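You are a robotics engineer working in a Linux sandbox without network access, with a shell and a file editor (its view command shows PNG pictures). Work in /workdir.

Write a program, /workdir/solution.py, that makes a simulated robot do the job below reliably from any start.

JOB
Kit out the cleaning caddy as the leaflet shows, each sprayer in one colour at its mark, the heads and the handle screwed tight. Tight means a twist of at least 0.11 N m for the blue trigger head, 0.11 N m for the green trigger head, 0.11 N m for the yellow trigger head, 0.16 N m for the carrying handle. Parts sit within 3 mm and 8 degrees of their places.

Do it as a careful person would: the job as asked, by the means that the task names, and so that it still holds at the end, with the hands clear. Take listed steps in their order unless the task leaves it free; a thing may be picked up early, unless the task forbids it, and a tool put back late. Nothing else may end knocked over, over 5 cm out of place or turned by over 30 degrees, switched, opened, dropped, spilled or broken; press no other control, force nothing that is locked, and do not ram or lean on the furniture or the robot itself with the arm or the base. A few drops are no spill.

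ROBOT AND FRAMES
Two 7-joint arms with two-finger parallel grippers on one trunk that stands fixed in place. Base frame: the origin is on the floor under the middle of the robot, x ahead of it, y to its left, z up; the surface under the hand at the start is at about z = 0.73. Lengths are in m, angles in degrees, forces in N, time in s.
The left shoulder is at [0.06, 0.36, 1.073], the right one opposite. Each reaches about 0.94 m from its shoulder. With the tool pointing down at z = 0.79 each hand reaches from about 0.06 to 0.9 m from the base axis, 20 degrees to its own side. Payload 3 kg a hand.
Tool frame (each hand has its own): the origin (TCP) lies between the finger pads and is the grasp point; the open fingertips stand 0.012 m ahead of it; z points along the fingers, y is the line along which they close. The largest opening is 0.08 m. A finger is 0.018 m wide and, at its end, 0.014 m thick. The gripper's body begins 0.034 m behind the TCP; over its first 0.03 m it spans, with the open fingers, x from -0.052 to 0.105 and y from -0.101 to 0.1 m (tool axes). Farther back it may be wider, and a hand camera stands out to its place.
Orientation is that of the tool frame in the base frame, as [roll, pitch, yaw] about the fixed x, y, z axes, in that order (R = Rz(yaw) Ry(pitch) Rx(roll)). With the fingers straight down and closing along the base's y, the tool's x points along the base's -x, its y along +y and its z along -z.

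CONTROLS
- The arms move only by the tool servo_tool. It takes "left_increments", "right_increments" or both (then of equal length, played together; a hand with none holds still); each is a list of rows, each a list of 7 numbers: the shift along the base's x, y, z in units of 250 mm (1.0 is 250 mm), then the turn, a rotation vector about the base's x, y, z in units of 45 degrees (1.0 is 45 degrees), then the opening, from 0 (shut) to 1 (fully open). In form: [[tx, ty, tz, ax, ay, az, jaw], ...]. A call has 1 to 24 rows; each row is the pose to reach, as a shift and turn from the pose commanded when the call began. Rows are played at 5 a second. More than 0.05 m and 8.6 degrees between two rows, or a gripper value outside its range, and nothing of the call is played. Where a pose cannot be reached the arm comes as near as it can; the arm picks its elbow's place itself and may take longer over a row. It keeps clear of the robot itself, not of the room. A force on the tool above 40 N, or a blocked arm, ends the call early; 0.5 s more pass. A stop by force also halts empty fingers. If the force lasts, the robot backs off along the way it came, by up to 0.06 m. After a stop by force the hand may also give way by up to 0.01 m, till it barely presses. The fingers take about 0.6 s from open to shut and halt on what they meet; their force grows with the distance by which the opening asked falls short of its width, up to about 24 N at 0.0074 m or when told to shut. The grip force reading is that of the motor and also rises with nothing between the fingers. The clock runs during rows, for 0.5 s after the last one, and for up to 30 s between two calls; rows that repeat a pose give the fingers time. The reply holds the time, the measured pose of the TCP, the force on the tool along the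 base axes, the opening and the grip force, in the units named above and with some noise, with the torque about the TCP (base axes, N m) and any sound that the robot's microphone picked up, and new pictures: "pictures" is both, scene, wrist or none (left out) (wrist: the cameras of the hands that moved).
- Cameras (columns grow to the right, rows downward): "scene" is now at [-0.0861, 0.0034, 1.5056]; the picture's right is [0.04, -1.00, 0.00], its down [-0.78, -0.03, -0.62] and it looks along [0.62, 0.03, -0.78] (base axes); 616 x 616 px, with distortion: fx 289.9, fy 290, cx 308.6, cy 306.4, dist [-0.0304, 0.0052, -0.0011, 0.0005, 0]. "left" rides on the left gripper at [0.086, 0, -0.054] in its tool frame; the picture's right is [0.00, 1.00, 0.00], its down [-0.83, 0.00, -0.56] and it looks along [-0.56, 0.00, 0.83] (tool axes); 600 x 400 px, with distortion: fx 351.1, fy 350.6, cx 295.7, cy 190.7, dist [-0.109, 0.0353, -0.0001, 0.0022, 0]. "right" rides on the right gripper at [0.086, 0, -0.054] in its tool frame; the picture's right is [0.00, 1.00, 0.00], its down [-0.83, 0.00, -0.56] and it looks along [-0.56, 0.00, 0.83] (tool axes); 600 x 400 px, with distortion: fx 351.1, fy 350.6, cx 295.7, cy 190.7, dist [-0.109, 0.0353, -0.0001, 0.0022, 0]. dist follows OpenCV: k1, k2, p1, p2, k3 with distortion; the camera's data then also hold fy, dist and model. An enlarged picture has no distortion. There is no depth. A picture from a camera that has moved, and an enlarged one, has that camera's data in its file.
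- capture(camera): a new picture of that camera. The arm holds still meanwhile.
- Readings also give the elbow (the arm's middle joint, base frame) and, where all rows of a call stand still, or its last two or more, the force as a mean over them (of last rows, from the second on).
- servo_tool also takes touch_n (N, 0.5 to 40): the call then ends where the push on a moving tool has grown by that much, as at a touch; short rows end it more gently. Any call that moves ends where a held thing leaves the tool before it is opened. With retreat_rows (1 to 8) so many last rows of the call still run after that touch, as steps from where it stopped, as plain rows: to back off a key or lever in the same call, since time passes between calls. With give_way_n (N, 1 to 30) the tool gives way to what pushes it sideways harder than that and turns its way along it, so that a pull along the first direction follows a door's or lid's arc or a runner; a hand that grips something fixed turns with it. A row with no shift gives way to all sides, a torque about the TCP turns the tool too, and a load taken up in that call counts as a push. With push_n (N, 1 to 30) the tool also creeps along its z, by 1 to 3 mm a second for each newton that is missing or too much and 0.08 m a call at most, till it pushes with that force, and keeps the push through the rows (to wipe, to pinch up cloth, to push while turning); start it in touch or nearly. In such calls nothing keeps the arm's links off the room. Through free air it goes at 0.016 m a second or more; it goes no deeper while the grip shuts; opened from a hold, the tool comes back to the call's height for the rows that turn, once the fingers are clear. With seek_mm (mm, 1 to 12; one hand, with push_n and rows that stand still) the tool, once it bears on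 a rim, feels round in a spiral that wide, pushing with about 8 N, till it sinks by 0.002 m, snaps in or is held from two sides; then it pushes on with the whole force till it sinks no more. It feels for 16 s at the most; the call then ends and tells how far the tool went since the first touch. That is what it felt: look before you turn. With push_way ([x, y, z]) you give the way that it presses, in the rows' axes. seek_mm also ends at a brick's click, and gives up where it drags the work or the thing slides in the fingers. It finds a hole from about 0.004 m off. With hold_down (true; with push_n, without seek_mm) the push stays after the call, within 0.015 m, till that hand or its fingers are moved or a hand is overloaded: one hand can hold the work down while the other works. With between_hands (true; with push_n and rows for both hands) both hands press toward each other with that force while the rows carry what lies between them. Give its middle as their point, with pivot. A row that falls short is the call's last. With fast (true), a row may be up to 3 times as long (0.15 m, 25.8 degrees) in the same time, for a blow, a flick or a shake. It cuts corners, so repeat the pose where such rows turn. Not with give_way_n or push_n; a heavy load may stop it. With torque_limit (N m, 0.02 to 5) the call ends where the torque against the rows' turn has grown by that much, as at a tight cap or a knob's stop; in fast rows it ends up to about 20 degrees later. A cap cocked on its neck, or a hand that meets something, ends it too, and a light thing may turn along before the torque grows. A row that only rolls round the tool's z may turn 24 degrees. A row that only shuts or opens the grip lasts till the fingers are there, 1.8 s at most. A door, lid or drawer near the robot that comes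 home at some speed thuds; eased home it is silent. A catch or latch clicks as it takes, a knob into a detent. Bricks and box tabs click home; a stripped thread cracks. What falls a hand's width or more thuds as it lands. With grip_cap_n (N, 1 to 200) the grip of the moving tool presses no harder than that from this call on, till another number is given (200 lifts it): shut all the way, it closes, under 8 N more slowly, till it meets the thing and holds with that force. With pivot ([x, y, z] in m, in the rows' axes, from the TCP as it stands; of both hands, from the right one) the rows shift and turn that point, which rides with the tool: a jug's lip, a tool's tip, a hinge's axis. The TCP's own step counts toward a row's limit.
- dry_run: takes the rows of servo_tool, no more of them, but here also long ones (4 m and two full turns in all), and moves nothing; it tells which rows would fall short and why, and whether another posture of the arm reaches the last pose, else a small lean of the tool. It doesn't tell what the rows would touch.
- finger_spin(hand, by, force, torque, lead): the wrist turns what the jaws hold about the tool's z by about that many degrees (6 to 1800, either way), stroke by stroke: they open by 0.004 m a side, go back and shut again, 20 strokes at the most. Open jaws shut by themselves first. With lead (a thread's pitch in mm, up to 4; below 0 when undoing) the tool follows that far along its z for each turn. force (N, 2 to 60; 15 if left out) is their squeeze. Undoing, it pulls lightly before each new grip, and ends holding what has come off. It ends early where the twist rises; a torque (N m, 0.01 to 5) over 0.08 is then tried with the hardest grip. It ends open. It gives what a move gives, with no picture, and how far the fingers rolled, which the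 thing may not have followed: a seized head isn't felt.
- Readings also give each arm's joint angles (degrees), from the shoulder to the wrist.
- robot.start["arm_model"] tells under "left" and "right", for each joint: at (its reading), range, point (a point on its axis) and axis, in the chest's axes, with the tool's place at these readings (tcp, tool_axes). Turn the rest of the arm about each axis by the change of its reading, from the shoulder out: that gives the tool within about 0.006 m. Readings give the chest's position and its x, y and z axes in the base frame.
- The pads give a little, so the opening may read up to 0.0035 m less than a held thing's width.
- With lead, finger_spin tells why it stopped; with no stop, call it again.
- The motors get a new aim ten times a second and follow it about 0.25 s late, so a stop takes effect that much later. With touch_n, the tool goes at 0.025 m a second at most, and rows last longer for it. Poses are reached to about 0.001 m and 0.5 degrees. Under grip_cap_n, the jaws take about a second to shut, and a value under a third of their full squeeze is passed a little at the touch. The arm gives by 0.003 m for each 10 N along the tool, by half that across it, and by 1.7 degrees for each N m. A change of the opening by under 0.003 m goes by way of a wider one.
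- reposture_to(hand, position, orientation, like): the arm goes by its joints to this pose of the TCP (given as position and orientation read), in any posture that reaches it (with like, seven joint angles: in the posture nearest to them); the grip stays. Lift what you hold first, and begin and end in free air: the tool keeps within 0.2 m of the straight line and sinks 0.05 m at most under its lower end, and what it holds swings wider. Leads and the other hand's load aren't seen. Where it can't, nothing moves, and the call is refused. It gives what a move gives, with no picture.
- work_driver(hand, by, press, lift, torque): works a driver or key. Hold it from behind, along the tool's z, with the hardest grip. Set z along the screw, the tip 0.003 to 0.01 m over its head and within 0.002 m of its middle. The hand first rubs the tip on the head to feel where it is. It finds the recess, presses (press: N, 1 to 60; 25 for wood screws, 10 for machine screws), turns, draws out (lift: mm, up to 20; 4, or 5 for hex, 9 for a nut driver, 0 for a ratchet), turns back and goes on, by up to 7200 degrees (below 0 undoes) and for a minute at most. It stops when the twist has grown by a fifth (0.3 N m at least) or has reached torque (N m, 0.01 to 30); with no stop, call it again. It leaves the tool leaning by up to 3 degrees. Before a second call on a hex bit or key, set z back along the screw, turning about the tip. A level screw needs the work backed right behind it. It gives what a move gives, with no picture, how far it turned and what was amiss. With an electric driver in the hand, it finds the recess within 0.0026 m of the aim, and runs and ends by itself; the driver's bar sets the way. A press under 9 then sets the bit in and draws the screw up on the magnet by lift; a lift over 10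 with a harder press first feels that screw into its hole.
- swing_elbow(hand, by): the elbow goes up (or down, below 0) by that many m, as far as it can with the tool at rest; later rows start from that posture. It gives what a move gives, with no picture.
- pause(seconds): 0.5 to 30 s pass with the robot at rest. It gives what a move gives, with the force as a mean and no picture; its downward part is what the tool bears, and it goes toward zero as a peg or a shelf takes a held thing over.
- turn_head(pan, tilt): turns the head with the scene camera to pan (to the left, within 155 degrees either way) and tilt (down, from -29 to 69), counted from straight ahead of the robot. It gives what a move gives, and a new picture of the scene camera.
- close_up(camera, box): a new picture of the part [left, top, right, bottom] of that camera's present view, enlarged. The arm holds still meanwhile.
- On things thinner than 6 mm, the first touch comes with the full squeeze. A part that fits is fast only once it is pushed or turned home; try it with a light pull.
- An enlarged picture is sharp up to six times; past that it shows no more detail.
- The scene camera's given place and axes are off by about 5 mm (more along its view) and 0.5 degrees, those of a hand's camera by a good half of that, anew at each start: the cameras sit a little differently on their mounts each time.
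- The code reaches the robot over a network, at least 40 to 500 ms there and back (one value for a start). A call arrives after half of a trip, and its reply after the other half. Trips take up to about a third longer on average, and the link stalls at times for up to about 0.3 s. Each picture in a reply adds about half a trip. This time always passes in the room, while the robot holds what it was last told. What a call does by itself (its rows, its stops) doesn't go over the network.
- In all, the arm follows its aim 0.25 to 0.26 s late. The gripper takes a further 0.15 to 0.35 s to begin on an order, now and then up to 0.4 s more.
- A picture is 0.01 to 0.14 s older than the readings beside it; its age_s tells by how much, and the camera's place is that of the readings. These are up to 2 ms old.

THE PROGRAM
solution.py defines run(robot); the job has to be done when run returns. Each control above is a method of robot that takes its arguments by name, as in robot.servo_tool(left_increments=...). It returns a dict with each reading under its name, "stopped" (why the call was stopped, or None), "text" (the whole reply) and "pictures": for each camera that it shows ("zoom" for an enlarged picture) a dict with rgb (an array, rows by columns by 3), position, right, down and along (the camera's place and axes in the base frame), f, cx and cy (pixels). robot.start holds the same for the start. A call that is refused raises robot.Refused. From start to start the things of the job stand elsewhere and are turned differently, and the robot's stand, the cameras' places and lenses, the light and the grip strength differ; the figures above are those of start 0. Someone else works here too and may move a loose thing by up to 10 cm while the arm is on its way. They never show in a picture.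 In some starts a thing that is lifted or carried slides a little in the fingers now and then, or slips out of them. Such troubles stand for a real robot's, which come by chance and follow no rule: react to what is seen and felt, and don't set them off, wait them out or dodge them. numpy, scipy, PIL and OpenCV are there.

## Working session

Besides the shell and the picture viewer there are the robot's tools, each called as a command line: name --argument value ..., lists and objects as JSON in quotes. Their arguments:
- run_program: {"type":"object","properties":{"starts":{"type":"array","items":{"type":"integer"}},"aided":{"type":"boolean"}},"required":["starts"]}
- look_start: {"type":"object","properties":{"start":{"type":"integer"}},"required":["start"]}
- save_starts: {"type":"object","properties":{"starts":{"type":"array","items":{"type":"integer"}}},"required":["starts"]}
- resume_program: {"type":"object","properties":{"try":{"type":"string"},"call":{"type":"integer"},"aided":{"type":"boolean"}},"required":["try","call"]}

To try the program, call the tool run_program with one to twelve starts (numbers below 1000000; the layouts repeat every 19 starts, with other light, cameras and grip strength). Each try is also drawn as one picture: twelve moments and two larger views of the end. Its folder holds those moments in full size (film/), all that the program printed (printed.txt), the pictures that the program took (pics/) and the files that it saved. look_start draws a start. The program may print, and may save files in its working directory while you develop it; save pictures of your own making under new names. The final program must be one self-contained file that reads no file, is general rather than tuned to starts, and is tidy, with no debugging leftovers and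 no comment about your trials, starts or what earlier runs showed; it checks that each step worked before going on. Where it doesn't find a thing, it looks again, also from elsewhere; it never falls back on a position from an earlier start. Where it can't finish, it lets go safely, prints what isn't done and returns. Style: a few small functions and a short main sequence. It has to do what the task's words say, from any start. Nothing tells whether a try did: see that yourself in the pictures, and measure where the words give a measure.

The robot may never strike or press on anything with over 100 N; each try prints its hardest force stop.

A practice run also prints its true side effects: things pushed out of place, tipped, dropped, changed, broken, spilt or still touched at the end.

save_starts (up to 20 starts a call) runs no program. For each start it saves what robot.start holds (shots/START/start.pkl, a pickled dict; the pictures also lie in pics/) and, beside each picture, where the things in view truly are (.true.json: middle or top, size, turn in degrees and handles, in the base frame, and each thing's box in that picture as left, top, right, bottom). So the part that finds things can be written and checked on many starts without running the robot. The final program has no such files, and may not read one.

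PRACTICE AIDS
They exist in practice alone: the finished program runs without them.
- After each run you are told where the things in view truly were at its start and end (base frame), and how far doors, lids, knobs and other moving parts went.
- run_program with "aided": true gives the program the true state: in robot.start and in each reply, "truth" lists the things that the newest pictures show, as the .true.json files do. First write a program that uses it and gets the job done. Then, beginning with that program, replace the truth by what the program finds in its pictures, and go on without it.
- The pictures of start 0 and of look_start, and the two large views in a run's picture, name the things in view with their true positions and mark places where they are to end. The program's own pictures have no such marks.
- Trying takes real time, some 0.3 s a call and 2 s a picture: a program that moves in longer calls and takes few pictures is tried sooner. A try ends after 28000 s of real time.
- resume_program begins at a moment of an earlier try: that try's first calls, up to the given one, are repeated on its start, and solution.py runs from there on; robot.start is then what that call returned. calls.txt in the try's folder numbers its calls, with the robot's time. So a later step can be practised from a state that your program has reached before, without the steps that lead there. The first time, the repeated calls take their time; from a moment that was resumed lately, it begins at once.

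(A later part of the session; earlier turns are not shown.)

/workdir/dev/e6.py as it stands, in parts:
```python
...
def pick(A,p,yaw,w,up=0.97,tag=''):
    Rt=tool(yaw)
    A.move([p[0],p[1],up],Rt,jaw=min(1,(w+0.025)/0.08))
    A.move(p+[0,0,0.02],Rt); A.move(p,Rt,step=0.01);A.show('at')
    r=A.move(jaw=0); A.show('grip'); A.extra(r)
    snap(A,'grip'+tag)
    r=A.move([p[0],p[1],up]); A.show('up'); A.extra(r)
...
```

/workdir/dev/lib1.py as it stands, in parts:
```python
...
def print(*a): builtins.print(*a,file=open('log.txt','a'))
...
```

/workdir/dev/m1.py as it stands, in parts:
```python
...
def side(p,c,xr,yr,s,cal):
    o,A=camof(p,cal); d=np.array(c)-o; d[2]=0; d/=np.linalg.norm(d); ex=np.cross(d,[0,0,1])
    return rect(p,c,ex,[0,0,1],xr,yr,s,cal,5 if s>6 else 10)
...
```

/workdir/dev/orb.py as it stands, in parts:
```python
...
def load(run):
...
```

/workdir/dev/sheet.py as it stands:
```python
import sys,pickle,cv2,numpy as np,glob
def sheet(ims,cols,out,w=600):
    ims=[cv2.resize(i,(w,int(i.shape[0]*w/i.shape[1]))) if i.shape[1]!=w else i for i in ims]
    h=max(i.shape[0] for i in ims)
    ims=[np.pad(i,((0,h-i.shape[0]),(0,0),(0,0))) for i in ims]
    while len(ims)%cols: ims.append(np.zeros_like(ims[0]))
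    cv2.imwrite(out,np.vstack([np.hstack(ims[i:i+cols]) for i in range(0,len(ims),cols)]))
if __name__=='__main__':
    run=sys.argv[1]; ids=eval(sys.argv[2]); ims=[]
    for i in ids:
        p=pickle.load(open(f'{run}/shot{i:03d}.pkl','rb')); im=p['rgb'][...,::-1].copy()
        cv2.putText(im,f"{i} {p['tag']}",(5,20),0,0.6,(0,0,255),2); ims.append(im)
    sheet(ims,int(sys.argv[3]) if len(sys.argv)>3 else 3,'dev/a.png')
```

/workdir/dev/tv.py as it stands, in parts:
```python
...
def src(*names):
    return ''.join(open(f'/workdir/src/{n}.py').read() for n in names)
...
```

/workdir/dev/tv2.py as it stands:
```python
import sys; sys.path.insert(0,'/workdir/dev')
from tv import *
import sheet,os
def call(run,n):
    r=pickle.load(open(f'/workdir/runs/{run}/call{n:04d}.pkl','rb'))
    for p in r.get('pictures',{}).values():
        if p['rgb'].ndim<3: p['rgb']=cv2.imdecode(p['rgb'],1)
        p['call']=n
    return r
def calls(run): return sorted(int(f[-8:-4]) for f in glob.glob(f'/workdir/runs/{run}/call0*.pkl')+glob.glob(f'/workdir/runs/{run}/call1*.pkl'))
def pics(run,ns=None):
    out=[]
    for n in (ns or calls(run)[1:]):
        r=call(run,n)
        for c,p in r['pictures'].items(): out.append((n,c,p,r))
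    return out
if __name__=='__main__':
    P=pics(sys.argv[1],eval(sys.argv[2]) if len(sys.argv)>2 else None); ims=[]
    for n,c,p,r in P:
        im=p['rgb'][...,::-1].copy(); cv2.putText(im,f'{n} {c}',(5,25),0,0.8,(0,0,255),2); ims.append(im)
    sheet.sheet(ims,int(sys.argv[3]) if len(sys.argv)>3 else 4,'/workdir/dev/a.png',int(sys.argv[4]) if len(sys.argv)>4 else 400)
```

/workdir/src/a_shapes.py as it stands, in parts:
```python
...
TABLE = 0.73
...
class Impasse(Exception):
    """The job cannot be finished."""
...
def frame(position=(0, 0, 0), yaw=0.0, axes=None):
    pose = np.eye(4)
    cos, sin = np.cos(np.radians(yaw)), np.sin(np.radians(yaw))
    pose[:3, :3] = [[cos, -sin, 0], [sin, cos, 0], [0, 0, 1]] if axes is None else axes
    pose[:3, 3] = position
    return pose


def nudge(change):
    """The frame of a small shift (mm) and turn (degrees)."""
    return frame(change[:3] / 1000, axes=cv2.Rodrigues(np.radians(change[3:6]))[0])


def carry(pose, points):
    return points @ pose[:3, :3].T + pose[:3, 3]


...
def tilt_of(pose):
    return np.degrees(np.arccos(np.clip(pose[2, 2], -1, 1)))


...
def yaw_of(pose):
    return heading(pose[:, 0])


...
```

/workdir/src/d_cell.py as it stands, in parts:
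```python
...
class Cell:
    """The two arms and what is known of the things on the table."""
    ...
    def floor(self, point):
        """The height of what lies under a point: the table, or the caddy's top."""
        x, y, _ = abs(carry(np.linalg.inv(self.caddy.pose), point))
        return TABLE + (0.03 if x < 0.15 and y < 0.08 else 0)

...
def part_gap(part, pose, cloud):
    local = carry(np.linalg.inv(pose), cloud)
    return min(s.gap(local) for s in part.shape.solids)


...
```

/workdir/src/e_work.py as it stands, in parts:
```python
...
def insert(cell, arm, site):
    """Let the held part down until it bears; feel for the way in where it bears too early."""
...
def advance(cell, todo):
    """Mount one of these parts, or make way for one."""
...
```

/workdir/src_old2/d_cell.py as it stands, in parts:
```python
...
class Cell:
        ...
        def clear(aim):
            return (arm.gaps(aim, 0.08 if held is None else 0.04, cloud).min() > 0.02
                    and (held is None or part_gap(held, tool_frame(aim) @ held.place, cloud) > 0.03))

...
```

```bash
    def recognise(self, thing, views, area=WHOLE_TABLE, reach=(6, 5, 3, 2), others=None):
        """Seek a thing standing on the table in these views; where it isn't seen, nothing changes."""
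        others = others or self.others(thing)
        found, best = search(thing, views, others, area), 0.3
        for score, pose in found:
            if score > max(0.3, 0.6 * found[0][0]) and best < 0.75:
                guess = thing.at(pose)
                wide = min(max(8, 300 * thing.shape.radius), 35)
                snap(guess, views, others, (wide, wide, 0, 0, 0, thing.shape.leeway))
                quality = fit(guess, views, others, reach=reach)
                if quality > best:
                    thing.carrier, thing.place, best = None, guess.pose, quality + 0.03
        return best > 0.3

    def backdrop(self, part):
        """The things against which the part's colours cannot be told."""
        return [self.marks if t is self.caddy and part.shape.colour != "wood" else t for t in self.others(part)]

    def identify(self, part, views, spot):
        """Seek a part near a spot, however it lies, in close views; where it isn't seen, nothing changes."""
        others, best, found = self.others(part), 0.5, None
        homes = [site for site in (part.entry, part.seat, *part.spares) if site.ground.place is not None]
        poses = search_tumbled(part, views, self.backdrop(part), spot)
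        if part.place is not None and part.carrier:
            poses.insert(0, part.pose)
        for pose in poses:
            guess = part.at(part.shape.most_upright(pose))
            snap(guess, views, others, (4, 4, 4, 6, 6, 6), frame(guess.middle))
            quality = fit(guess, views, others, TUMBLED, frame(guess.middle))
            if quality > best:
                best, found = quality + 0.01, guess.pose
        if found is None:
            return False
        part.carrier, part.place = None, found
        if part.standing:
            part.place = frame((*found[:2, 3], TABLE), yaw_of(found))
            fit(part, views, others)
        part.rest_on(next((site.carrier for site in homes if part.sits(site)), None))
        part.turned = part.turned if part.carrier else 0
        note("identified", part.name, best, part.pose[:3, 3] * 1000, tilt_of(part.pose), part.carrier and part.carrier.name)
        return True

    def likeliest_spot(self, part, views, tried):
        """Where the part's colour stands out most in these views, away from the spots already tried."""
        spots = box(*[np.arange(*span, 0.008) for span in WHOLE_TABLE], TABLE + np.array([0.012, 0.04, 0.07]))
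        maps = [evidence(view, part, self.backdrop(part)) for view in views]
        score = prominence(part, views, maps, spots[:, None])[:, 0]
        if tried:
            distance = cdist(spots[:, :2], np.array(tried)[:, :2])
            score *= (distance.min(1) > 0.04) / (1 + distance[:, 0] / 0.3)
        return spots[score.argmax()] if score.max() > 0.12 else None

    def find(self, thing):
        """Look for a thing from one place after another, beginning where it was last seen."""
        posts, views, tried, spot = [(arm, aim) for arm in self.arms for aim in lookouts(arm)], [], [], None
        may_fall = thing not in (self.caddy, self.leaflet, self.rack)
        if thing.place is not None:
            last = thing.middle
            posts.sort(key=lambda post: np.linalg.norm(carry(tool_frame(post[1]), CAMERA + 0.48 * SIGHT) - last))
            if may_fall:
                spot = last if thing.carrier else np.r_[last[:2], self.floor(last) + 0.02]
        while posts:
            if spot is not None and len(tried) < 2 + len(views) // 6:
                close = self.surround(spot)
                views += close
                tried.append(spot)
                if self.identify(thing, close, spot):
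                    break
            else:
                views.append(self.glance(*posts.pop(0)))
                if not may_fall and self.recognise(thing, views):
                    break
            spot = self.likeliest_spot(thing, views, tried) if may_fall and len(views) > 1 else None
        else:
            raise Impasse(f"the {thing.name} is nowhere to be seen")
        self.missing = [other for other in self.missing if other is not thing]
        for view in views:
            self.look_around(view, thing.middle, thing)

    def spot(self, thing, view):
        """Measure a thing in a close view, and seek it anew where it is no longer in its place."""
        before, others = thing.place, self.others(thing)
        if thing.carrier:
            quality = measure(thing, view, others, (3, 3, 2, 2, 2, 5), (5, 5, 4, 0, 0, 10), doubt=0.4)
        elif thing.standing:
            quality = measure(thing, view, others, STANDING, (14, 14, 0, 0, 0, thing.shape.leeway))
        else:
            quality = measure(thing, view, others, STANDING, (8, 8, 0, 0, 0, 10), frame(thing.middle), doubt=0.5)
        if quality < 0.6 and self.shows(thing, view) < -0.1:
            quality = 0
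        if quality < 0.6 and thing.standing:
            rival = thing.at(before)
            if self.recognise(rival, [view], before[:2, 3:] + [-0.15, 0.15], others=others):
                if (better := fit(rival, [view], others)) > max(quality + 0.07, 0.45):
                    thing.place, quality = rival.place, better
        thing.place = thing.shape.spun_like(thing.place, before) if quality >= 0.35 else before
        return quality >= 0.35

    def confirm(self, thing, view, within):
        """Measure a thing that has to be within this distance of where it was believed to be."""
        before = thing.pose
        if not self.spot(thing, view):
            self.missing.append(thing)
            raise Trouble(f"the {thing.name} is gone from its place")
        if thing.shape.apart(thing.pose, before) > within:
            raise Trouble(f"the {thing.name} has moved")

    def look_around(self, view, spot, *leave_out):
        """Make sure that the things near a spot are still where they were."""
        for thing in self.others(self.leaflet, *leave_out):
            if not thing.carrier and np.linalg.norm((thing.middle - spot)[:2]) < 0.25 and self.shows(thing, view) < -0.3:
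                self.confirm(thing, view, 0.01)

    def shows(self, thing, view):
        """From -1 to 1: how well the colours in the view bear out that the thing is in its place."""
        maps = evidence(view, thing, [t for t in self.others(thing) if t is not thing.carrier])
        maps.pop("white", None)
        return likeness(thing, view, maps, thing.pose[None], halo=False)[0] if maps else 1


def lookouts(arm):
    """Aims from which the hand's camera sees a good part of the table."""
    spots = [(0.42, 0.26, 0, 24), (0.74, 0.26, 0, 6), (0.5, 0.33, -60, 0), (0.4, 0.05, -50, 10), (0.4, 0.42, 50, 10),
             (0.68, 0.1, -80, 10), (0.68, 0.4, 70, 10), (0.3, 0.2, 0, 40)]
    return [sighting(np.array([x, y * arm.outwards, TABLE]), 0.48, yaw * arm.outwards, lean) for x, y, yaw, lean in spots]


def part_gap(part, pose, cloud):
    local = carry(np.linalg.inv(pose), cloud)
    return min(s.gap(local) for s in part.shape.solids)


def nearby(cloud, point):
    """The part of the cloud that a hand at this point, or its forearm, may come near."""
    return cloud[np.linalg.norm((cloud - point)[:, :2], axis=1) < np.where(cloud[:, 2] > TABLE + 0.04, 0.5, 0.3)]
E
cat > src/e_work.py <<'E'


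# ---------------------------------------------------------------- choosing a grasp

Plan = namedtuple("Plan", "cost arm hold pick place site")
LEANS = (0, 12, -12, 24, -24, 34, -34, 44, -44, -50, 55)


def grasp(cell, pose, hold, yaw, lean):
    """The aim for a hold: the fingertips reach no further down the part than upright ones, nor to the floor."""
    axis = pose[:3, 2]
    slant = np.degrees(np.arccos(np.clip(-tool_frame([0, 0, 0, yaw, lean])[:3, 2] @ axis, -1, 1)))
    point = carry(pose, hold.point) + (tip_depth(slant) - tip_depth(0)) * axis
    up = across(UP, axis) if abs(axis[2]) < 0.7 else UP
    return np.r_[point + up / up[2] * max(cell.floor(point) + tip_depth(lean) + 0.0015 - point[2], 0), yaw, lean]


def laps(aim):
    return [aim + [0, 0, 0, lap, 0] for lap in (-360, 0, 360) if abs(aim[3] + lap) < 280]


def grasps(cell, pose, hold, lean):
    """The aims with this lean whose fingers close as the hold needs."""
    if hold.way is None:
        first = heading(pose[:, 2]) if tilt_of(pose) > 6 else yaw_of(pose)
        yaws = [yaw for yaw in first + np.arange(0, 360, 15) if abs(frame(yaw=yaw)[:, 1] @ pose[:, 2]) < 0.14]
    else:
        yaws = [heading(pose[:, hold.way]) + side for side in (-90, 90) if abs(pose[2, hold.way]) < 0.4]
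    aims = [grasp(cell, pose, hold, wrap(yaw), lean) for yaw in yaws]
    return [lap for aim in aims if np.linalg.norm(aim[:3] - carry(pose, hold.point)) < 0.011 for lap in laps(aim)]


def placings(grip, goals):
    """Each goal with each aim that has a part there which sits in the hand as grip says."""
    for site in goals:
        tool = site.pose @ np.linalg.inv(grip)
        if abs(tool[2, 1]) < 0.4 and tool[2, 2] < -0.17:
            yield from ((site, aim) for aim in laps(aim_of(tool, 0)))


def lean_cost(lean):
    return (abs(lean) / 14) ** 1.5 / 2


def strain(arm, part, site, hold, aim, cloud):
    """How awkward it is to hold the part at a site with this aim and to lift it away (inf: impossible)."""
    way = way_up(raised(aim, part.lift(site)), 0.1, TABLE + 0.16 + part.shape.top)
    cost = max(arm.posture(point)[1] for point in [aim, *way]) + 10 * arm.avoids(aim)
    if cost == np.inf or aim[2] - tip_depth(aim[4]) < TABLE + 0.001:
        return np.inf
    gaps = np.min([arm.gaps(point, hold.width + 0.016, cloud) for point in (aim, way[0])], axis=0)
    if abs(aim[4]) > 3 and gaps.min() >= 0.004:
        grip = np.linalg.inv(tool_frame(aim)) @ site.pose
        leaning_on = 0 if site.carrier else max(0.006 - part_gap(part, site.pose, cloud), 0)
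        gaps = np.r_[gaps, leaning_on + min(part_gap(part, tool_frame(point) @ grip, cloud)
                                            for point in np.linspace(*way[:2], 6)[1:])]
    return np.inf if gaps.min() < 0.004 else cost + np.sum(np.maximum(2.2 - gaps / 0.01, 0) ** 2)


def plan_move(cell, part, start, goals, leans=LEANS, without=None):
    """The easiest way to take the part from start to one of the goals, or None."""
    best, cloud, known = Plan(np.inf, *[None] * 5), cell.cloud(part, without), {}
    itself, around = carry(start.pose, part.shape.cloud), lru_cache(None)(lambda site: nearby(cloud, site.middle))
    holds = [(hold, 0) for hold in part.kind.holds]
    if goals and not goals[0].carrier and not start.standing:
        holds += [(hold, 2) for hold in part.kind.more_holds]

    def cost_at(arm, site, hold, aim):
        key = (arm, hold.width, *np.round(aim * [1000, 1000, 1000, 1, 1]))
        if key not in known:
            known[key] = strain(arm, part, site, hold, aim, around(site))
        return known[key]

    for lean, (hold, extra) in itertools.product(leans, holds):
        picks = grasps(cell, start.pose, hold, lean) if lean_cost(lean) + extra < best.cost else []
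        for pick, arm in itertools.product(picks, cell.arms):
            cost = lean_cost(lean) + extra + abs(pick[3] - arm.aim[3]) / 200 + 0.7 * (arm.aim[1] * arm.outwards > 0.42)
            if cost >= best.cost or cost + cost_at(arm, start, hold, pick) >= best.cost:
                continue
            if (extra or start.fallen) and arm.gaps(pick, hold.width + 0.012, itself).min() < 0.002:
                continue
            cost, tool = cost + cost_at(arm, start, hold, pick), tool_frame(pick)
            for site, place in placings(np.linalg.inv(tool) @ part.squared(start.pose, hold, tool[:3, 1]), goals):
                total = cost + lean_cost(place[4]) + abs(place[3] - pick[3]) / 200 + min(tilt_of(site.pose), 30) / 8
                if total < best.cost and total + cost_at(arm, site, hold, place) < best.cost:
                    best = Plan(total + cost_at(arm, site, hold, place), arm, hold, pick, place, site)
    return best if best.arm else None


def spare_sites(cell, part, *tilts):
    """Places with room to put the part down, righted until one of these tilts is left."""
    cloud, sites = cell.cloud(part), []
    spots = box(np.arange(0.32, 0.73, 0.04), np.arange(-0.44, 0.45, 0.04), [TABLE])
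    merit = np.minimum(cdist(spots[:, :2], cloud[:, :2]).min(1), 0.14)
    merit -= 0.1 * np.linalg.norm(spots - (0.48, part.pose[1, 3] / 2, TABLE), axis=1)
    for _ in range(5):
        spot = spots[merit.argmax()]
        merit[np.linalg.norm(spots - spot, axis=1) < 0.15] = -np.inf
        for tilt, yaw in itertools.product(set(tilts), range(0, 360, 30)):
            pose = frame(yaw=yaw) @ swung(part.pose, np.zeros(3), part.pose[:3, 2], UP, tilt)
            corners = carry(pose, part.shape.corners)
            sites.append(part.at(frame(spot - [*corners[:, :2].mean(0), corners[:, 2].min()]) @ pose))
    return [site for site in sites if part_gap(part, site.pose, cloud) > 0.02]


def goals_of(cell, part):
    """Where the part should go next: to its entry, unless it first has to be stood up on the table."""
    steady = part.kind.steady
    if part.fallen and steady is not None:
        return spare_sites(cell, part, 0, steady / 2, steady)
    return part.alike(part.entry)


def stopovers(cell, part):
    """Where the part can be put for a while, lying or standing as it does now."""
    if part.spares and not part.fallen:
        return part.spares
    sites = spare_sites(cell, part, tilt_of(part.pose) if part.fallen else 0)
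    return [site for k, site in enumerate(sites)
            if all(part.shape.apart(site.pose, earlier.pose) > 0.002 for earlier in sites[max(k - 11, 0):k])]


def plan_clearing(cell, part, site):
    """A move of a neighbour that keeps the hand from holding the part at this site."""
    def distance(thing):
        return cdist(carry(thing.pose, thing.shape.cloud)[:, :2], site.middle[None, :2]).min()

    rack = cell.rack
    if not rack.spares:  # the rack is no part of the caddy, so it is shifted only a little
        rack.spares = [rack.at(frame(shift) @ rack.pose) for shift in lathe((0.033, 0), sides=8)]
    loose = [t for t in cell.others(part) if isinstance(t, Part) and not t.carrier and distance(t) < 0.2]
    loose = [t for t in loose if all(other.carrier is not t for other in cell.others())]
    for other in sorted(loose, key=lambda t: (not plan_move(cell, part, site, [site], without=t), distance(t))):
        for spare in sorted(stopovers(cell, other), key=lambda s: -min(distance(s), 0.2)):
            if distance(spare) > distance(other) + 0.01 and part_gap(other, spare.pose, cell.cloud(other)) > 0.008:
                if plan := plan_move(cell, other, other, [spare] if other is rack else other.alike(spare)):
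                    return other, plan
    raise Impasse(f"there is no room to grasp the {part.name}")


def plan_detour(cell, part):
    """A move that brings the part nearer to being mounted: of a neighbour out of its way, or to a stopover."""
    for site in (part, part.entry):
        if not plan_move(cell, part, site, [site]):
            return plan_clearing(cell, part, site)
    goals, options = goals_of(cell, part), []
    for site in stopovers(cell, part):
        if len(options) < 8 and (plan := plan_move(cell, part, part, part.alike(site))):
            if onward := plan_move(cell, part, site, goals):
                options.append((plan.cost + onward.cost, plan))
    return (part, min(options, key=lambda option: option[0])[1]) if options else plan_clearing(cell, part, part)


# ---------------------------------------------------------------- picking and placing

def take(cell, part, plan):
    """Grasp the part, by what the hand's camera shows on the way down."""
    arm, hold, planned = plan.arm, plan.hold, part.pose

    def aim():
        return grasp(cell, part.pose, hold, plan.pick[3] + yaw_of(part.pose @ np.linalg.inv(planned)), plan.pick[4])

    arm.opening = min(hold.width + 0.016, 0.08)
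    cell.travel(arm, backed(aim(), 0.045), look=True)
    view = arm.view()
    for thing in dict.fromkeys((part.ground, part)):
        cell.confirm(thing, view, 0.01)
    cell.look_around(view, part.middle, part.ground)
    met = arm.move(backed(aim(), 0.045), aim(), step=0.005, touch_n=6, look=True)
    if not met or np.linalg.norm((arm.aim - aim())[:3]) < 0.003:
        cell.confirm(part, arm.view(), 0.003)
        arm.play(arm.rest(0.0))
    if abs(arm.read("opening") - hold.width) > 0.004:
        arm.barred.append(arm.aim)
        cell.missing.append(part)
        raise Trouble(f"the {part.name} could not be grasped")
    part.pose = part.squared(part.pose, hold, arm.pose[:3, 1])
    part.rest_on(arm)
    part.place[1, 3] -= carry(part.place, hold.point)[1]
    arm.held, part.hold = part, hold


def let_go(arm, look=False):
    """Open the fingers and draw them back."""
    arm.held = None
    arm.play(arm.rest(min(arm.read("opening") + 0.014, 0.08)))
    arm.move(raised(arm.aim, 0.004), backed(raised(arm.aim, 0.004), 0.042), step=0.02, look=look)


def gauge(cell, arm):
    """Measure how the held part sits in the fingers: as before, unless the picture shows that it has slid."""
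    part, view, closing = arm.held, arm.view(), arm.pose[:3, 1]
    axis, others = across(part.pose[:3, 2], closing), cell.others(part)
    about = frame(arm.pose[:3, 3], axes=np.c_[np.cross(closing, axis), closing, axis])
    kept, slid, spin = part.at(part.pose), part.at(part.pose), 0.3 if part.hold.way else 8
    quality = fit(kept, [view], others, (2, 0.3, 0, 0.3, 3, spin), about)
    better = measure(slid, view, others, (3, 0.3, 4, 0.3, 5, spin), (12, 0, 18, 0, 22, 0), about) - 0.06
    if max(quality, better) > 0.35:
        part.pose = part.shape.spun_like((slid if better > quality else kept).pose, part.pose)


def holding(arm, site, yaw):
    """The aim, near this yaw, at which the held part is just over the site."""
    part = arm.held
    aim = aim_of(site.pose @ np.linalg.inv(part.place), yaw)
    aim[:3] += (site.pose - tool_frame(aim) @ part.place)[:3, 3]
    return raised(aim, part.lift(site))


def line_up(cell, arm, site):
    """The aim that has the held part just over the site, by what the camera shows of both."""
    part, base = arm.held, site.carrier
    gauge(cell, arm)
    if base:
        cell.confirm(base.ground, arm.view(), 0.012)
    if base and base.carrier:
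        fit(base, [arm.view()], cell.others(base), (1, 1, 0, 0, 0, 1), reach=REACH[1:])
    aim = holding(arm, site, arm.aim[3])
    seated = raised(aim, -part.lift(site))
    if arm.posture(seated)[1] == np.inf or arm.gaps(seated, arm.read("opening"), cell.cloud(part)).min() < 0:
        raise Trouble(f"the {part.name} has slid too far in the fingers")
    return aim


def head_for(arm, aim):
    """Waypoints to an aim close ahead: onto the line of its fingers, then along it."""
    return backed(aim, max((aim - arm.aim)[:3] @ tool_frame(aim)[:3, 2], 0)), aim


def approach(cell, arm, site):
    """Bring the held part down to just over the site; return the aim that centres it there."""
    for _ in range(4):
        aim = line_up(cell, arm, site)
        if np.linalg.norm((aim - arm.aim)[:3]) < 0.003 and np.abs(aim - arm.aim)[3:].max() < 2:
            return aim
        if arm.move(*head_for(arm, aim), step=0.01, touch_n=5, look=True):
            arm.move(backed(raised(arm.aim, 0.005), 0.012), look=True)
        check_grip(arm)
    raise Trouble(f"the {arm.held.name} cannot be lined up")


def check_grip(arm):
    if not arm.grips():
        raise Trouble(f"the {arm.held.name} has slipped out")


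def insert(cell, arm, site):
    """Let the held part down until it bears; feel for the way in where it bears too early."""
    part = arm.held

    def is_in():
        check_grip(arm)
        note("miss", part.name, (part.pose - site.pose)[:3, 3] * 1000)
        return (part.pose - site.pose)[2, 3] < (0.005 if part.thread else 0.003)

    for _ in range(3):
        above = approach(cell, arm, site)
        arm.move(above, raised(above, -part.lift(site) - 0.003), step=0.005, touch_n=4)
        if not is_in():
            arm.play(arm.rest() * 2, push_n=6, seek_mm=3, push_way=[0, 0, -1])
        if not is_in():
            gauge(cell, arm)
        if is_in():
            return
        arm.move(raised(arm.aim, above[2] + 0.01 - arm.aim[2]), look=True)
    raise Trouble(f"the {part.name} does not go in")


def lower(cell, arm, site):
    """Let the held part down at a site: into or onto another thing, or until it touches the table."""
    if site.carrier:
        insert(cell, arm, site)
    else:
        above = line_up(cell, arm, site)
        arm.move(*head_for(arm, above), raised(above, -arm.held.lift(site) - 0.01), step=0.005, touch_n=3)
        check_grip(arm)


def release(cell, arm, part, site):
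    """Let go of the part and measure whether it sits at the site."""
    turn = yaw_of(np.linalg.inv(site.pose) @ part.pose)
    part.carrier, part.place = site.carrier, site.place @ frame(yaw=turn)
    let_go(arm, look=True)
    view, others, upright = arm.view(), cell.others(part), part.place
    if not site.carrier:
        if not (site.standing and cell.spot(part, view)):
            cell.missing.append(part)
        return
    cell.spot(site.ground, view)
    quality = measure(part, view, others, (2, 2, 2, 2, 2, 10), (5, 5, 12, 10, 10, 10), doubt=0.35)
    note("settled", part.name, quality, (part.pose - site.pose)[:3, 3] * 1000, tilt_of(part.pose), wrap(yaw_of(part.pose) - yaw_of(site.pose)))
    if quality < 0.3 or not part.sits(site):
        cell.missing.append(part)
        raise Trouble(f"the {part.name} does not seem to be seated")
    part.place = upright
    fit(part, [view], others, (1, 1, 0, 0, 0, 5), reach=REACH[1:])


def fetch(cell, part, plan):
    """Fetch the part and let it down at the plan's site, still holding it."""
    arm, lift = plan.arm, part.lift(part)
    take(cell, part, plan)
    cell.travel(arm, backed(holding(arm, plan.site, plan.place[3]), 0.03), raised(arm.aim, lift), look=True)
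    lower(cell, arm, plan.site)


# ---------------------------------------------------------------- screwing

def stroke(arm, part):
    """Turn the part as far as the wrist goes, slowly toward the thread's end; tell whether it stopped."""
    lowest, left = arm.bearing(arm.aim) + arm.roll_range[0] + 30, part.thread.turn - part.turned
    start, stopped = arm.aim[3], None
    for yaw, pace in ((max(lowest, start - left + 40), 15), (lowest, 4 if left > -60 else 8)):
        if yaw < arm.aim[3] - 0.5 and not stopped:
            rows = arm.stretch(np.r_[arm.aim[:4], 0]) + arm.stretch(np.r_[arm.aim[:3], yaw, 0], turn=pace)
            stopped = arm.play(rows, push_n=4, torque_limit=0.12)
    part.wind(start - arm.aim[3])
    return stopped


def regrasp(arm, part):
    """Let go, turn the hand back by half a turn above the part, and grasp it again."""
    width = arm.read("opening")
    again = np.r_[carry(part.pose, part.hold.point), arm.aim[3] + 180, 0]
    rows = arm.rest(width + 0.028) + arm.stretch(raised(again, 0.03) - [0, 0, 0, 180, 0]) + arm.rest()
    rows += arm.stretch(raised(again, 0.03), turn=22.5) + arm.rest() + arm.stretch(again, 0.015) + arm.rest(0.0)
    if arm.play(rows) or abs(arm.read("opening") - width) > 0.003:
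        raise Trouble(f"the {part.name} could not be grasped again")


def tighten(arm, part):
    """Turn on in small steps until the twist is ample; tell whether it came to be."""
    twists, wanted = [0], part.thread.twist
    while len(twists) < 10 and min(twists[-2:]) < wanted and twists[-1] < wanted + 0.1:
        arm.play(arm.stretch(np.r_[arm.aim[:3], arm.aim[3] - 2.5, 0]) + arm.rest())
        twists.append(arm.read("ft_torque")[2])
        part.wind(2.5)
    note("tightened", part.name, part.turned, twists)
    return twists[-1] >= wanted


def screw(cell, part):
    """Turn the part that sits on its thread down it, half a turn to a stroke, until it is tight."""
    arm = part.carrier
    if arm in cell.arms and (abs(arm.aim[4]) > 2.5 or np.linalg.norm((arm.pose - part.pose)[:2, 3]) > 0.003):
        release(cell, arm, part, part.entry)
    if part.carrier not in cell.arms:
        plan = plan_move(cell, part, part, [part], leans=[0])
        if plan is None:
            raise Impasse(f"no hand can turn the {part.name}")
        take(cell, part, plan)
    arm, arm.held = part.carrier, None
    part.rest_on(part.seat.carrier)
    while part.turned < part.thread.turn + 400:
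        if stroke(arm, part) and tighten(arm, part):
            return release(cell, arm, part, part.seat)
        regrasp(arm, part)
    raise Impasse(f"the thread of the {part.name} does not take")


# ---------------------------------------------------------------- the job

def choose(cell, todo):
    """The part to move next, and the plan for it."""
    plans = []
    for part in sorted(todo, key=lambda part: not part.fallen):
        if plan := plan_move(cell, part, part, goals_of(cell, part)):
            plans.append((part, plan))
            if plan.cost < 4 or part.fallen or todo is cell.steps[-1]:
                return part, plan
    return min(plans, key=lambda pair: pair[1].cost) if plans else plan_detour(cell, todo[0])


def advance(cell, todo):
    """Mount one of these parts, or make way for one."""
    part = next((part for part in todo if part.carrier is part.seat.carrier), None)
    if part is None:
        part, plan = choose(cell, todo)
        note("plan", part.name, plan.arm.side, plan.cost, plan.hold.width, plan.pick, plan.place, tilt_of(part.pose), tilt_of(plan.site.pose), plan.site.carrier and plan.site.carrier.name)
        fetch(cell, part, plan)
        if not (part.thread and plan.site.carrier):
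            release(cell, plan.arm, part, plan.site)
        if plan.site.ground is not cell.caddy:
            return
    if part.thread:
        screw(cell, part)
    todo.remove(part)


def put_aside(cell, arm):
    """Put the held part down wherever that is easiest."""
    part, cloud = arm.held, cell.cloud(arm.held)
    sites = [alike for site in part.spares for alike in part.alike(site)]
    sites += spare_sites(cell, part, 0, min(part.kind.steady or 0, tilt_of(part.pose)), tilt_of(part.pose))
    cost, site, aim = min(((strain(arm, part, site, part.hold, aim, cloud) + lean_cost(aim[4]) + tilt_of(site.pose) / 4
                            + abs(aim[3] - arm.aim[3]) / 100 + 20 * (not site.carrier), site, aim)
                           for site, aim in placings(part.place, sites)), key=lambda option: option[0])
    if cost == np.inf:
        raise Impasse(f"there is no room to put the {part.name} down")
    cell.travel(arm, backed(holding(arm, site, aim[3]), 0.1), look=True)
    lower(cell, arm, site)
    release(cell, arm, part, site)


def recover(cell):
    """After a setback: find what has gone missing, and empty the hands safely."""
    for arm in cell.arms:
        if arm.held and not arm.grips():
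            arm.held.rest_on(None)
            cell.missing.append(arm.held)
            arm.held = None
        if not arm.held and arm.opening == 0:
            let_go(arm)
    while cell.missing or any(arm.held for arm in cell.arms):
        if cell.missing:
            cell.find(cell.missing[0])
        else:
            put_aside(cell, next(arm for arm in cell.arms if arm.held))


def work(cell):
    """Take the leaflet's steps in their order, recovering from setbacks."""
    cell.survey()
    for todo in cell.steps:
        for _ in range(len(todo) + 14):
            try:
                recover(cell)
                if todo:
                    advance(cell, todo)
            except Trouble as trouble:
                print(f"Setback: {trouble}.")
                note("SETBACK", trouble)
            if not todo:
                break
        else:
            raise Impasse("too many setbacks")


def withdraw(cell):
    """Set down what a hand still holds, and take both hands clear."""
    for arm in cell.arms:
        if arm.held and arm.grips():
            arm.move(raised(arm.aim, TABLE - arm.aim[2]), step=0.005, touch_n=3)
        if arm.opening == 0:
            let_go(arm)
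        cell.park(arm)


def run(robot):
    cell = Cell(robot)
    try:
        work(cell)
    except (Trouble, Impasse) as trouble:
        print(f"Stopped: {trouble}. Not done: {', '.join(part.name for step in cell.steps for part in step)}.")
    withdraw(cell)
E
cat > /tmp/e2.py <<'E'
import sys; sys.path.insert(0,'/workdir/dev')
from ed import *
A,B,C,D='a_shapes','b_vision','c_arm','d_cell'
sub(A,'''    def __init__(self, *pieces, period=0, yaws=None):''','''    def __init__(self, *pieces, period=0, yaws=None, flips=1):''')
sub(A,'''        self.yaws = yaws or (0, period)
''','''        self.flips = flips  # how many ways up it looks the same
        self.yaws = yaws or (0, period)
''')
sub(A,'''    def apart(self, pose, model):''','''    def most_upright(self, pose):
        """Of the poses that look like this one, the one with the least tilt."""
        middle = self.top / 2 * UP
        rolls = [nudge(np.r_[0, 0, 0, roll, 0, 0]) for roll in range(0, 360, 360 // self.flips)]
        return min((pose @ frame(middle) @ roll @ frame(-middle) for roll in rolls), key=tilt_of)

    def apart(self, pose, model):''')
sub(A,'''                 (None, lathe((14.1, 7), (14.1, 7.15))))''','''                 (None, lathe((14.1, 7), (14.1, 7.15))), flips=2)''')
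sub(A,'''(0, 36.2), radius=1)])),
                 period=180)''','''(0, 36.2), radius=1)])),
                 period=180, flips=4)''')
sub(C,'''    def bearing(self, point):''','''    def avoids(self, aim):
        """Whether a move to an aim like this one has gone wrong before."""
        return any((abs(aim - other) < (0.07, 0.07, 0.07, 20, 8)).all() for other in self.barred)

    def bearing(self, point):''')
sub(C,'''            self.reply = self.robot.capture(camera=self.side)
        return View(self.reply["pictures"][self.side], self.mount, self.fingers())
''','''            self.reply = self.robot.capture(camera=self.side)
        if "view" not in self.reply:
            self.reply = {**self.reply, "view": View(self.reply["pictures"][self.side], self.mount, self.fingers())}
        return self.reply["view"]
''')
E
python /tmp/e2.py; ./build.sh; cat dev/t_plan.py dev/plan.sh
```

```text
import sys; sys.path.insert(0,'dev')
from tv2 import *
exec(src('a_shapes','b_vision','c_arm','d_cell','e_work')); g=globals()
def note(*a): pass
X={}
for f in glob.glob('dev/extra?.pkl'): X.update(pickle.load(open(f,'rb')))
class Fake:
    def __init__(s,st): s.start=st
def make(s):
    cell=Cell(Fake(pickle.load(open(f'shots/{s}/start.pkl','rb'))))
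    for t in cell.loose: t.pose=X[s,t.name]
    for tube,x in zip(cell.tubes,(-0.05,0,0.05)): tube.carrier,tube.place=cell.rack,frame((x,0,0.016))
    return cell
def short(t): return (t.name[:1]+t.name.split()[-1][:1] if " " in t.name else t.name[:3]) if 'tube' not in t.name else 't'
def tag(p,pl): return short(p)+f':{pl.arm.side[0]}{pl.cost:.0f}'+(f'/{pl.lean}' if pl.lean else '')
def mount(cell,p,pl):
    out.append(tag(p,pl)); p.carrier,p.place=p.seat.carrier,p.seat.place
    if p.thread and pl.lean: q=plan_move(cell,p,p,p,(0,)); out.append('('+(tag(p,q) if q else 'NONE')+')')
def move(cell,p,site,pl): out.append('DETOUR '+tag(p,pl)); p.carrier,p.place=site.carrier,site.place
def release(*a): pass
if __name__=='__main__':
  for s in eval(sys.argv[1]):
    cell=make(s); out=[]; t0=time.process_time()
    try:
      for step in cell.steps:
        for k in range(7):
            if step: advance(cell,step)
    except Impasse as e: out.append(str(e))
    print(s,f'{time.process_time()-t0:.0f}s',' '.join(out),flush=True)
export OMP_NUM_THREADS=1 OPENBLAS_NUM_THREADS=1; (python dev/t_plan.py "range(7)" > dev/o1.txt 2>&1 & python dev/t_plan.py "range(7,14)" > dev/o2.txt 2>&1; wait); cat dev/o1.txt dev/o2.txt
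```

```bash
cd /workdir; cat > dev/t_plan.py <<'E'
import sys; sys.path.insert(0,'dev')
from tv2 import *
exec(src('a_shapes','b_vision','c_arm','d_cell','e_work')); g=globals()
def note(*a): pass
X={}
for f in glob.glob('dev/extra?.pkl'): X.update(pickle.load(open(f,'rb')))
for s in range(14,19):
    st=pickle.load(open(sorted(glob.glob(f'runs/019_start{s}/state*.pkl'))[0],'rb'))
    for n,d in st['things'].items(): X[s,n]=d['place']
class Fake:
    def __init__(s,st): s.start=st
def make(s):
    cell=Cell(Fake(pickle.load(open(f'shots/{s}/start.pkl' if s<14 else f'runs/019_start{s}/call0000.pkl','rb'))))
    for t in cell.loose: t.pose=X[s,t.name]
    for tube,x in zip(cell.tubes,(-0.05,0,0.05)): tube.carrier,tube.place=cell.rack,frame((x,0,0.016))
    return cell
def short(t): return (t.name[:1]+t.name.split()[-1][:1] if " " in t.name else t.name[:3]) if 'tube' not in t.name else 't'
def tag(p,pl):
    a,b=round(pl.pick[4]),round(pl.place[4])
    return short(p)+f':{pl.arm.side[0]}{pl.cost:.0f}'+(f'/{a}' if a or b else '')+(f'>{b}' if a!=b else '')
def fetch(cell,p,pl):
    out.append(('' if pl.site.ground is cell.caddy else 'VIA-')+tag(p,pl)); p.carrier,p.place=pl.site.carrier,pl.site.place; cell.last=pl
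    if not p.carrier and 1<tilt_of(p.place)<35: p.place=frame((*p.place[:2,3],TABLE),yaw_of(p.place))
def screw(cell,p):
    if abs(cell.last.place[4])>1: q=plan_move(cell,p,p,[p],[0]); out.append('('+(tag(p,q) if q else 'NONE')+')')
    p.place=p.seat.place
def release(*a): pass
LIE={'bottle':[(90,0)],'tube':[(84,0)],'head':[(102,90),(102,-90),(75,0)],'handle':[(94.4,90)],'funnel':[(112,0)],'brush':[(90,0)],'pumice':[(90,0)],'ring':[(0,0)]}
def tip(cell,p,rng):
    tilt,spin=[v for k,v in LIE.items() if k in p.name][-1 if 'tube' not in p.name else 1][0] if 0 else (lambda v:v[rng.integers(len(v))])(LIE['tube'] if 'tube' in p.name else next(v for k,v in LIE.items() if k in p.name))
    cloud=cell.cloud(p)
    while True:
        f=rng.uniform(); xy=p.pose[:2,3]*f+p.entry.pose[:2,3]*(1-f)+rng.normal(0,0.05,2)
        pose=frame(yaw=rng.uniform(0,360))@nudge(np.r_[0,0,0,0,tilt,0])@frame(yaw=spin); c=carry(pose,p.shape.corners)
        fl=cell.floor(np.r_[xy,0]); pose=frame(np.r_[xy,fl+0.001]-[*c[:,:2].mean(0),c[:,2].min()])@pose
        if part_gap(p,pose,cloud)>0.0005: break
    p.carrier,p.place=None,pose; out.append(f'| {short(p)}~{tilt:.0f}@{xy[0]:.2f},{xy[1]:.2f}{"C" if fl>TABLE else ""}')
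if __name__=='__main__':
  for s in eval(sys.argv[1]):
    cell=make(s); out=[]; t0=time.process_time(); rng=np.random.default_rng(s+int(sys.argv[2]) if len(sys.argv)>2 else 0); tipped=set()
    for step in cell.steps:
      while step:
        if len(sys.argv)>2: todo=[step[0]]; tip(cell,todo[0],rng)
        else: todo=step
        try:
          for k in range(9):
            if todo: advance(cell,todo)
          if todo: raise Impasse('LOOP')
        except Impasse as e:
          out.append('FAIL '+str(e)[:18])
          for p in todo: p.carrier,p.place=p.seat.carrier,p.seat.place
          todo.clear()
        if len(sys.argv)>2: step.pop(0)
    print(s,f'{time.process_time()-t0:.0f}s',' '.join(out),flush=True)
E
cat > dev/plan.sh <<'E'
export OMP_NUM_THREADS=1 OPENBLAS_NUM_THREADS=1; (python dev/t_plan.py "${A:-range(0,19,2)}" $1 > dev/o1.txt 2>&1 & python dev/t_plan.py "${B:-range(1,19,2)}" $1 > dev/o2.txt 2>&1; wait); cat dev/o1.txt dev/o2.txt
E
time bash dev/plan.sh
```

```text
0 13s bb:l0 gb:l0 yb:l0 br:l1 gr:l1 yr:l1 t:l0 t:l0 t:l0 bh:r1 gh:r1 yh:r10/34 (yh:l0) han:r0 bru:r6 pum:r9/-34 fun:l12/55
2 28s bb:l0 gb:l0 yb:l0 br:l1 gr:l4/24 yr:l1 t:l0 t:l0 t:l0 gh:r3/-12 (gh:l0) yh:r3/-12 (yh:l0) bh:r5/24 (bh:l0) han:r1 bru:l5/-24 fun:r12/55 VIA-rac:l0 VIA-pum:r1/12 pum:r10/55
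4 9s bb:l0 gb:l0 yb:l1/12 br:l1 gr:l1 yr:l1 t:l0 t:l0 t:l0 gh:r1 yh:r3 bh:r7/34 (bh:l0) han:l0 bru:r3/12 pum:l8/-34 fun:r12/55
6 15s bb:l0 gb:l0 yb:l0 br:l1 gr:r1 yr:l3/24 t:l0 t:l0 t:l0 bh:r2/12 (bh:l0) gh:r1 yh:l2 han:r1 bru:r2/-12 fun:r8/-44 VIA-pum:r1 pum:l10/34
8 11s bb:l0 gb:l0 yb:l1/12 br:l1 gr:l4 yr:l4/24 t:l0 t:l0 t:l0 bh:r1 gh:r0 yh:l0 han:r0 bru:r2/-12 pum:r7/34 fun:r12/55
10 9s bb:l0 gb:l3/-24 yb:l0 br:l1 gr:l1 yr:l1 t:l0 t:l0 t:l0 bh:r1 gh:r1 yh:r1 han:r0 bru:r5/-34 pum:r7/-34 fun:r8/-44
12 10s bb:l0 gb:l0 yb:l0 br:l1 gr:l1 yr:l1 t:l0 t:l0 t:l0 bh:r1 gh:r1 yh:l0 han:r0 bru:r8 pum:r7/-34 fun:r9/-44
14 53s bb:r1 gb:l1/12 yb:l0 br:l1 yr:r1 gr:l6/12 t:l0 t:l0 t:l0 bh:r1 gh:r3/-12 (gh:l0) yh:r1 han:r0 bru:r6/-12 VIA-pum:r0 pum:r10/55 VIA-fun:r0 fun:l13/55
16 29s bb:r0 gb:l0 yb:r0 br:l1 gr:l1 yr:r2 t:l0 t:l0 t:l1/-12 bh:r0 gh:r1 yh:r1 han:r1 bru:r6/-24 fun:r13/-50 VIA-pum:r0 pum:l10/55
18 40s bb:l0 gb:r0 yb:r0 br:l1 gr:r2 yr:r1 t:l0 t:l0 t:l0 bh:l4/-12 (bh:l0) gh:r3/24 (gh:l0) yh:r4 han:r1 bru:r6/-12 VIA-pum:r0 pum:l7/44 VIA-fun:r0 fun:l12/55
1 39s bb:l1 gb:l2 yb:l1 br:l4/24 gr:l2 yr:l2 t:l1 t:l1 t:l1 bh:r1 gh:l3 yh:l1 han:r1 bru:r5/-34 fun:r8/-44 VIA-pum:r0 pum:l11/55
3 8s bb:l0 gb:l0 yb:l1/12 br:l3/24 gr:l1 yr:l1 t:l0 t:l0 t:l0 bh:l1 gh:r2 yh:r3/-12 (yh:l0) han:r0 bru:l2/-12 pum:r6/34 fun:r13/-44
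5 12s bb:l2/12 gb:l1 yb:l0 br:r2 gr:l1 yr:l5/34 t:l0 t:l0 t:l0 gh:r1 yh:l1 bh:l5/-12 (bh:l0) han:r1 bru:r2/12 pum:l8/34 fun:l11/-44
7 23s gb:l0 yb:r0 bb:l5/34 br:l1 gr:l1 yr:l2/12 t:l0 t:l0 t:l0 gh:l3 yh:l4 bh:l7/-24 (bh:l0) han:l0 bru:r5/-34 fun:r8/-44 VIA-pum:r2/12 pum:l6/34
9 10s bb:r1 gb:r1 yb:r0 br:l2 gr:r1 yr:r1 t:l1 t:l1 t:l1 bh:r1 gh:r2 yh:r3/24 (yh:r1) han:r1 bru:r2/-12 pum:r7/34 fun:l13/55
11 9s bb:l0 gb:r0 yb:l0 br:l2/12 gr:r1 yr:r1 t:r0 t:l0 t:l0 bh:r3/24 (bh:l0) gh:r4/24 (gh:l0) yh:l1 han:r1 bru:r2/-12 pum:r7/-34 fun:r8/-44
13 47s bb:l0 gb:l0 yb:r0 br:l1 gr:l1 yr:r1 t:l0 t:l0 t:l0 bh:r0 yh:r3/12 (yh:r0) gh:l7/-24 (gh:l0) han:r1 bru:r6/-12 VIA-pum:r2/-12 pum:r10/55 VIA-fun:r1 fun:l12/55
15 9s bb:l0 gb:l0 yb:l0 br:l1 gr:r1 yr:l1 t:l0 t:l0 t:l0 gh:r0 yh:r1 bh:l4/-12 (bh:l0) han:r0 bru:l2/-12 pum:r7/44 fun:r12/55
17 8s bb:l2/24 gb:l0 yb:l0 br:l1 gr:r2 yr:r1 t:l0 t:l0 t:l0 bh:r1 gh:r3/12 (gh:l0) yh:r1 han:r1 bru:r2/12 pum:r7/34 fun:r10/-44
real	3m42.379s
user	6m26.723s
sys	0m1.993s
```

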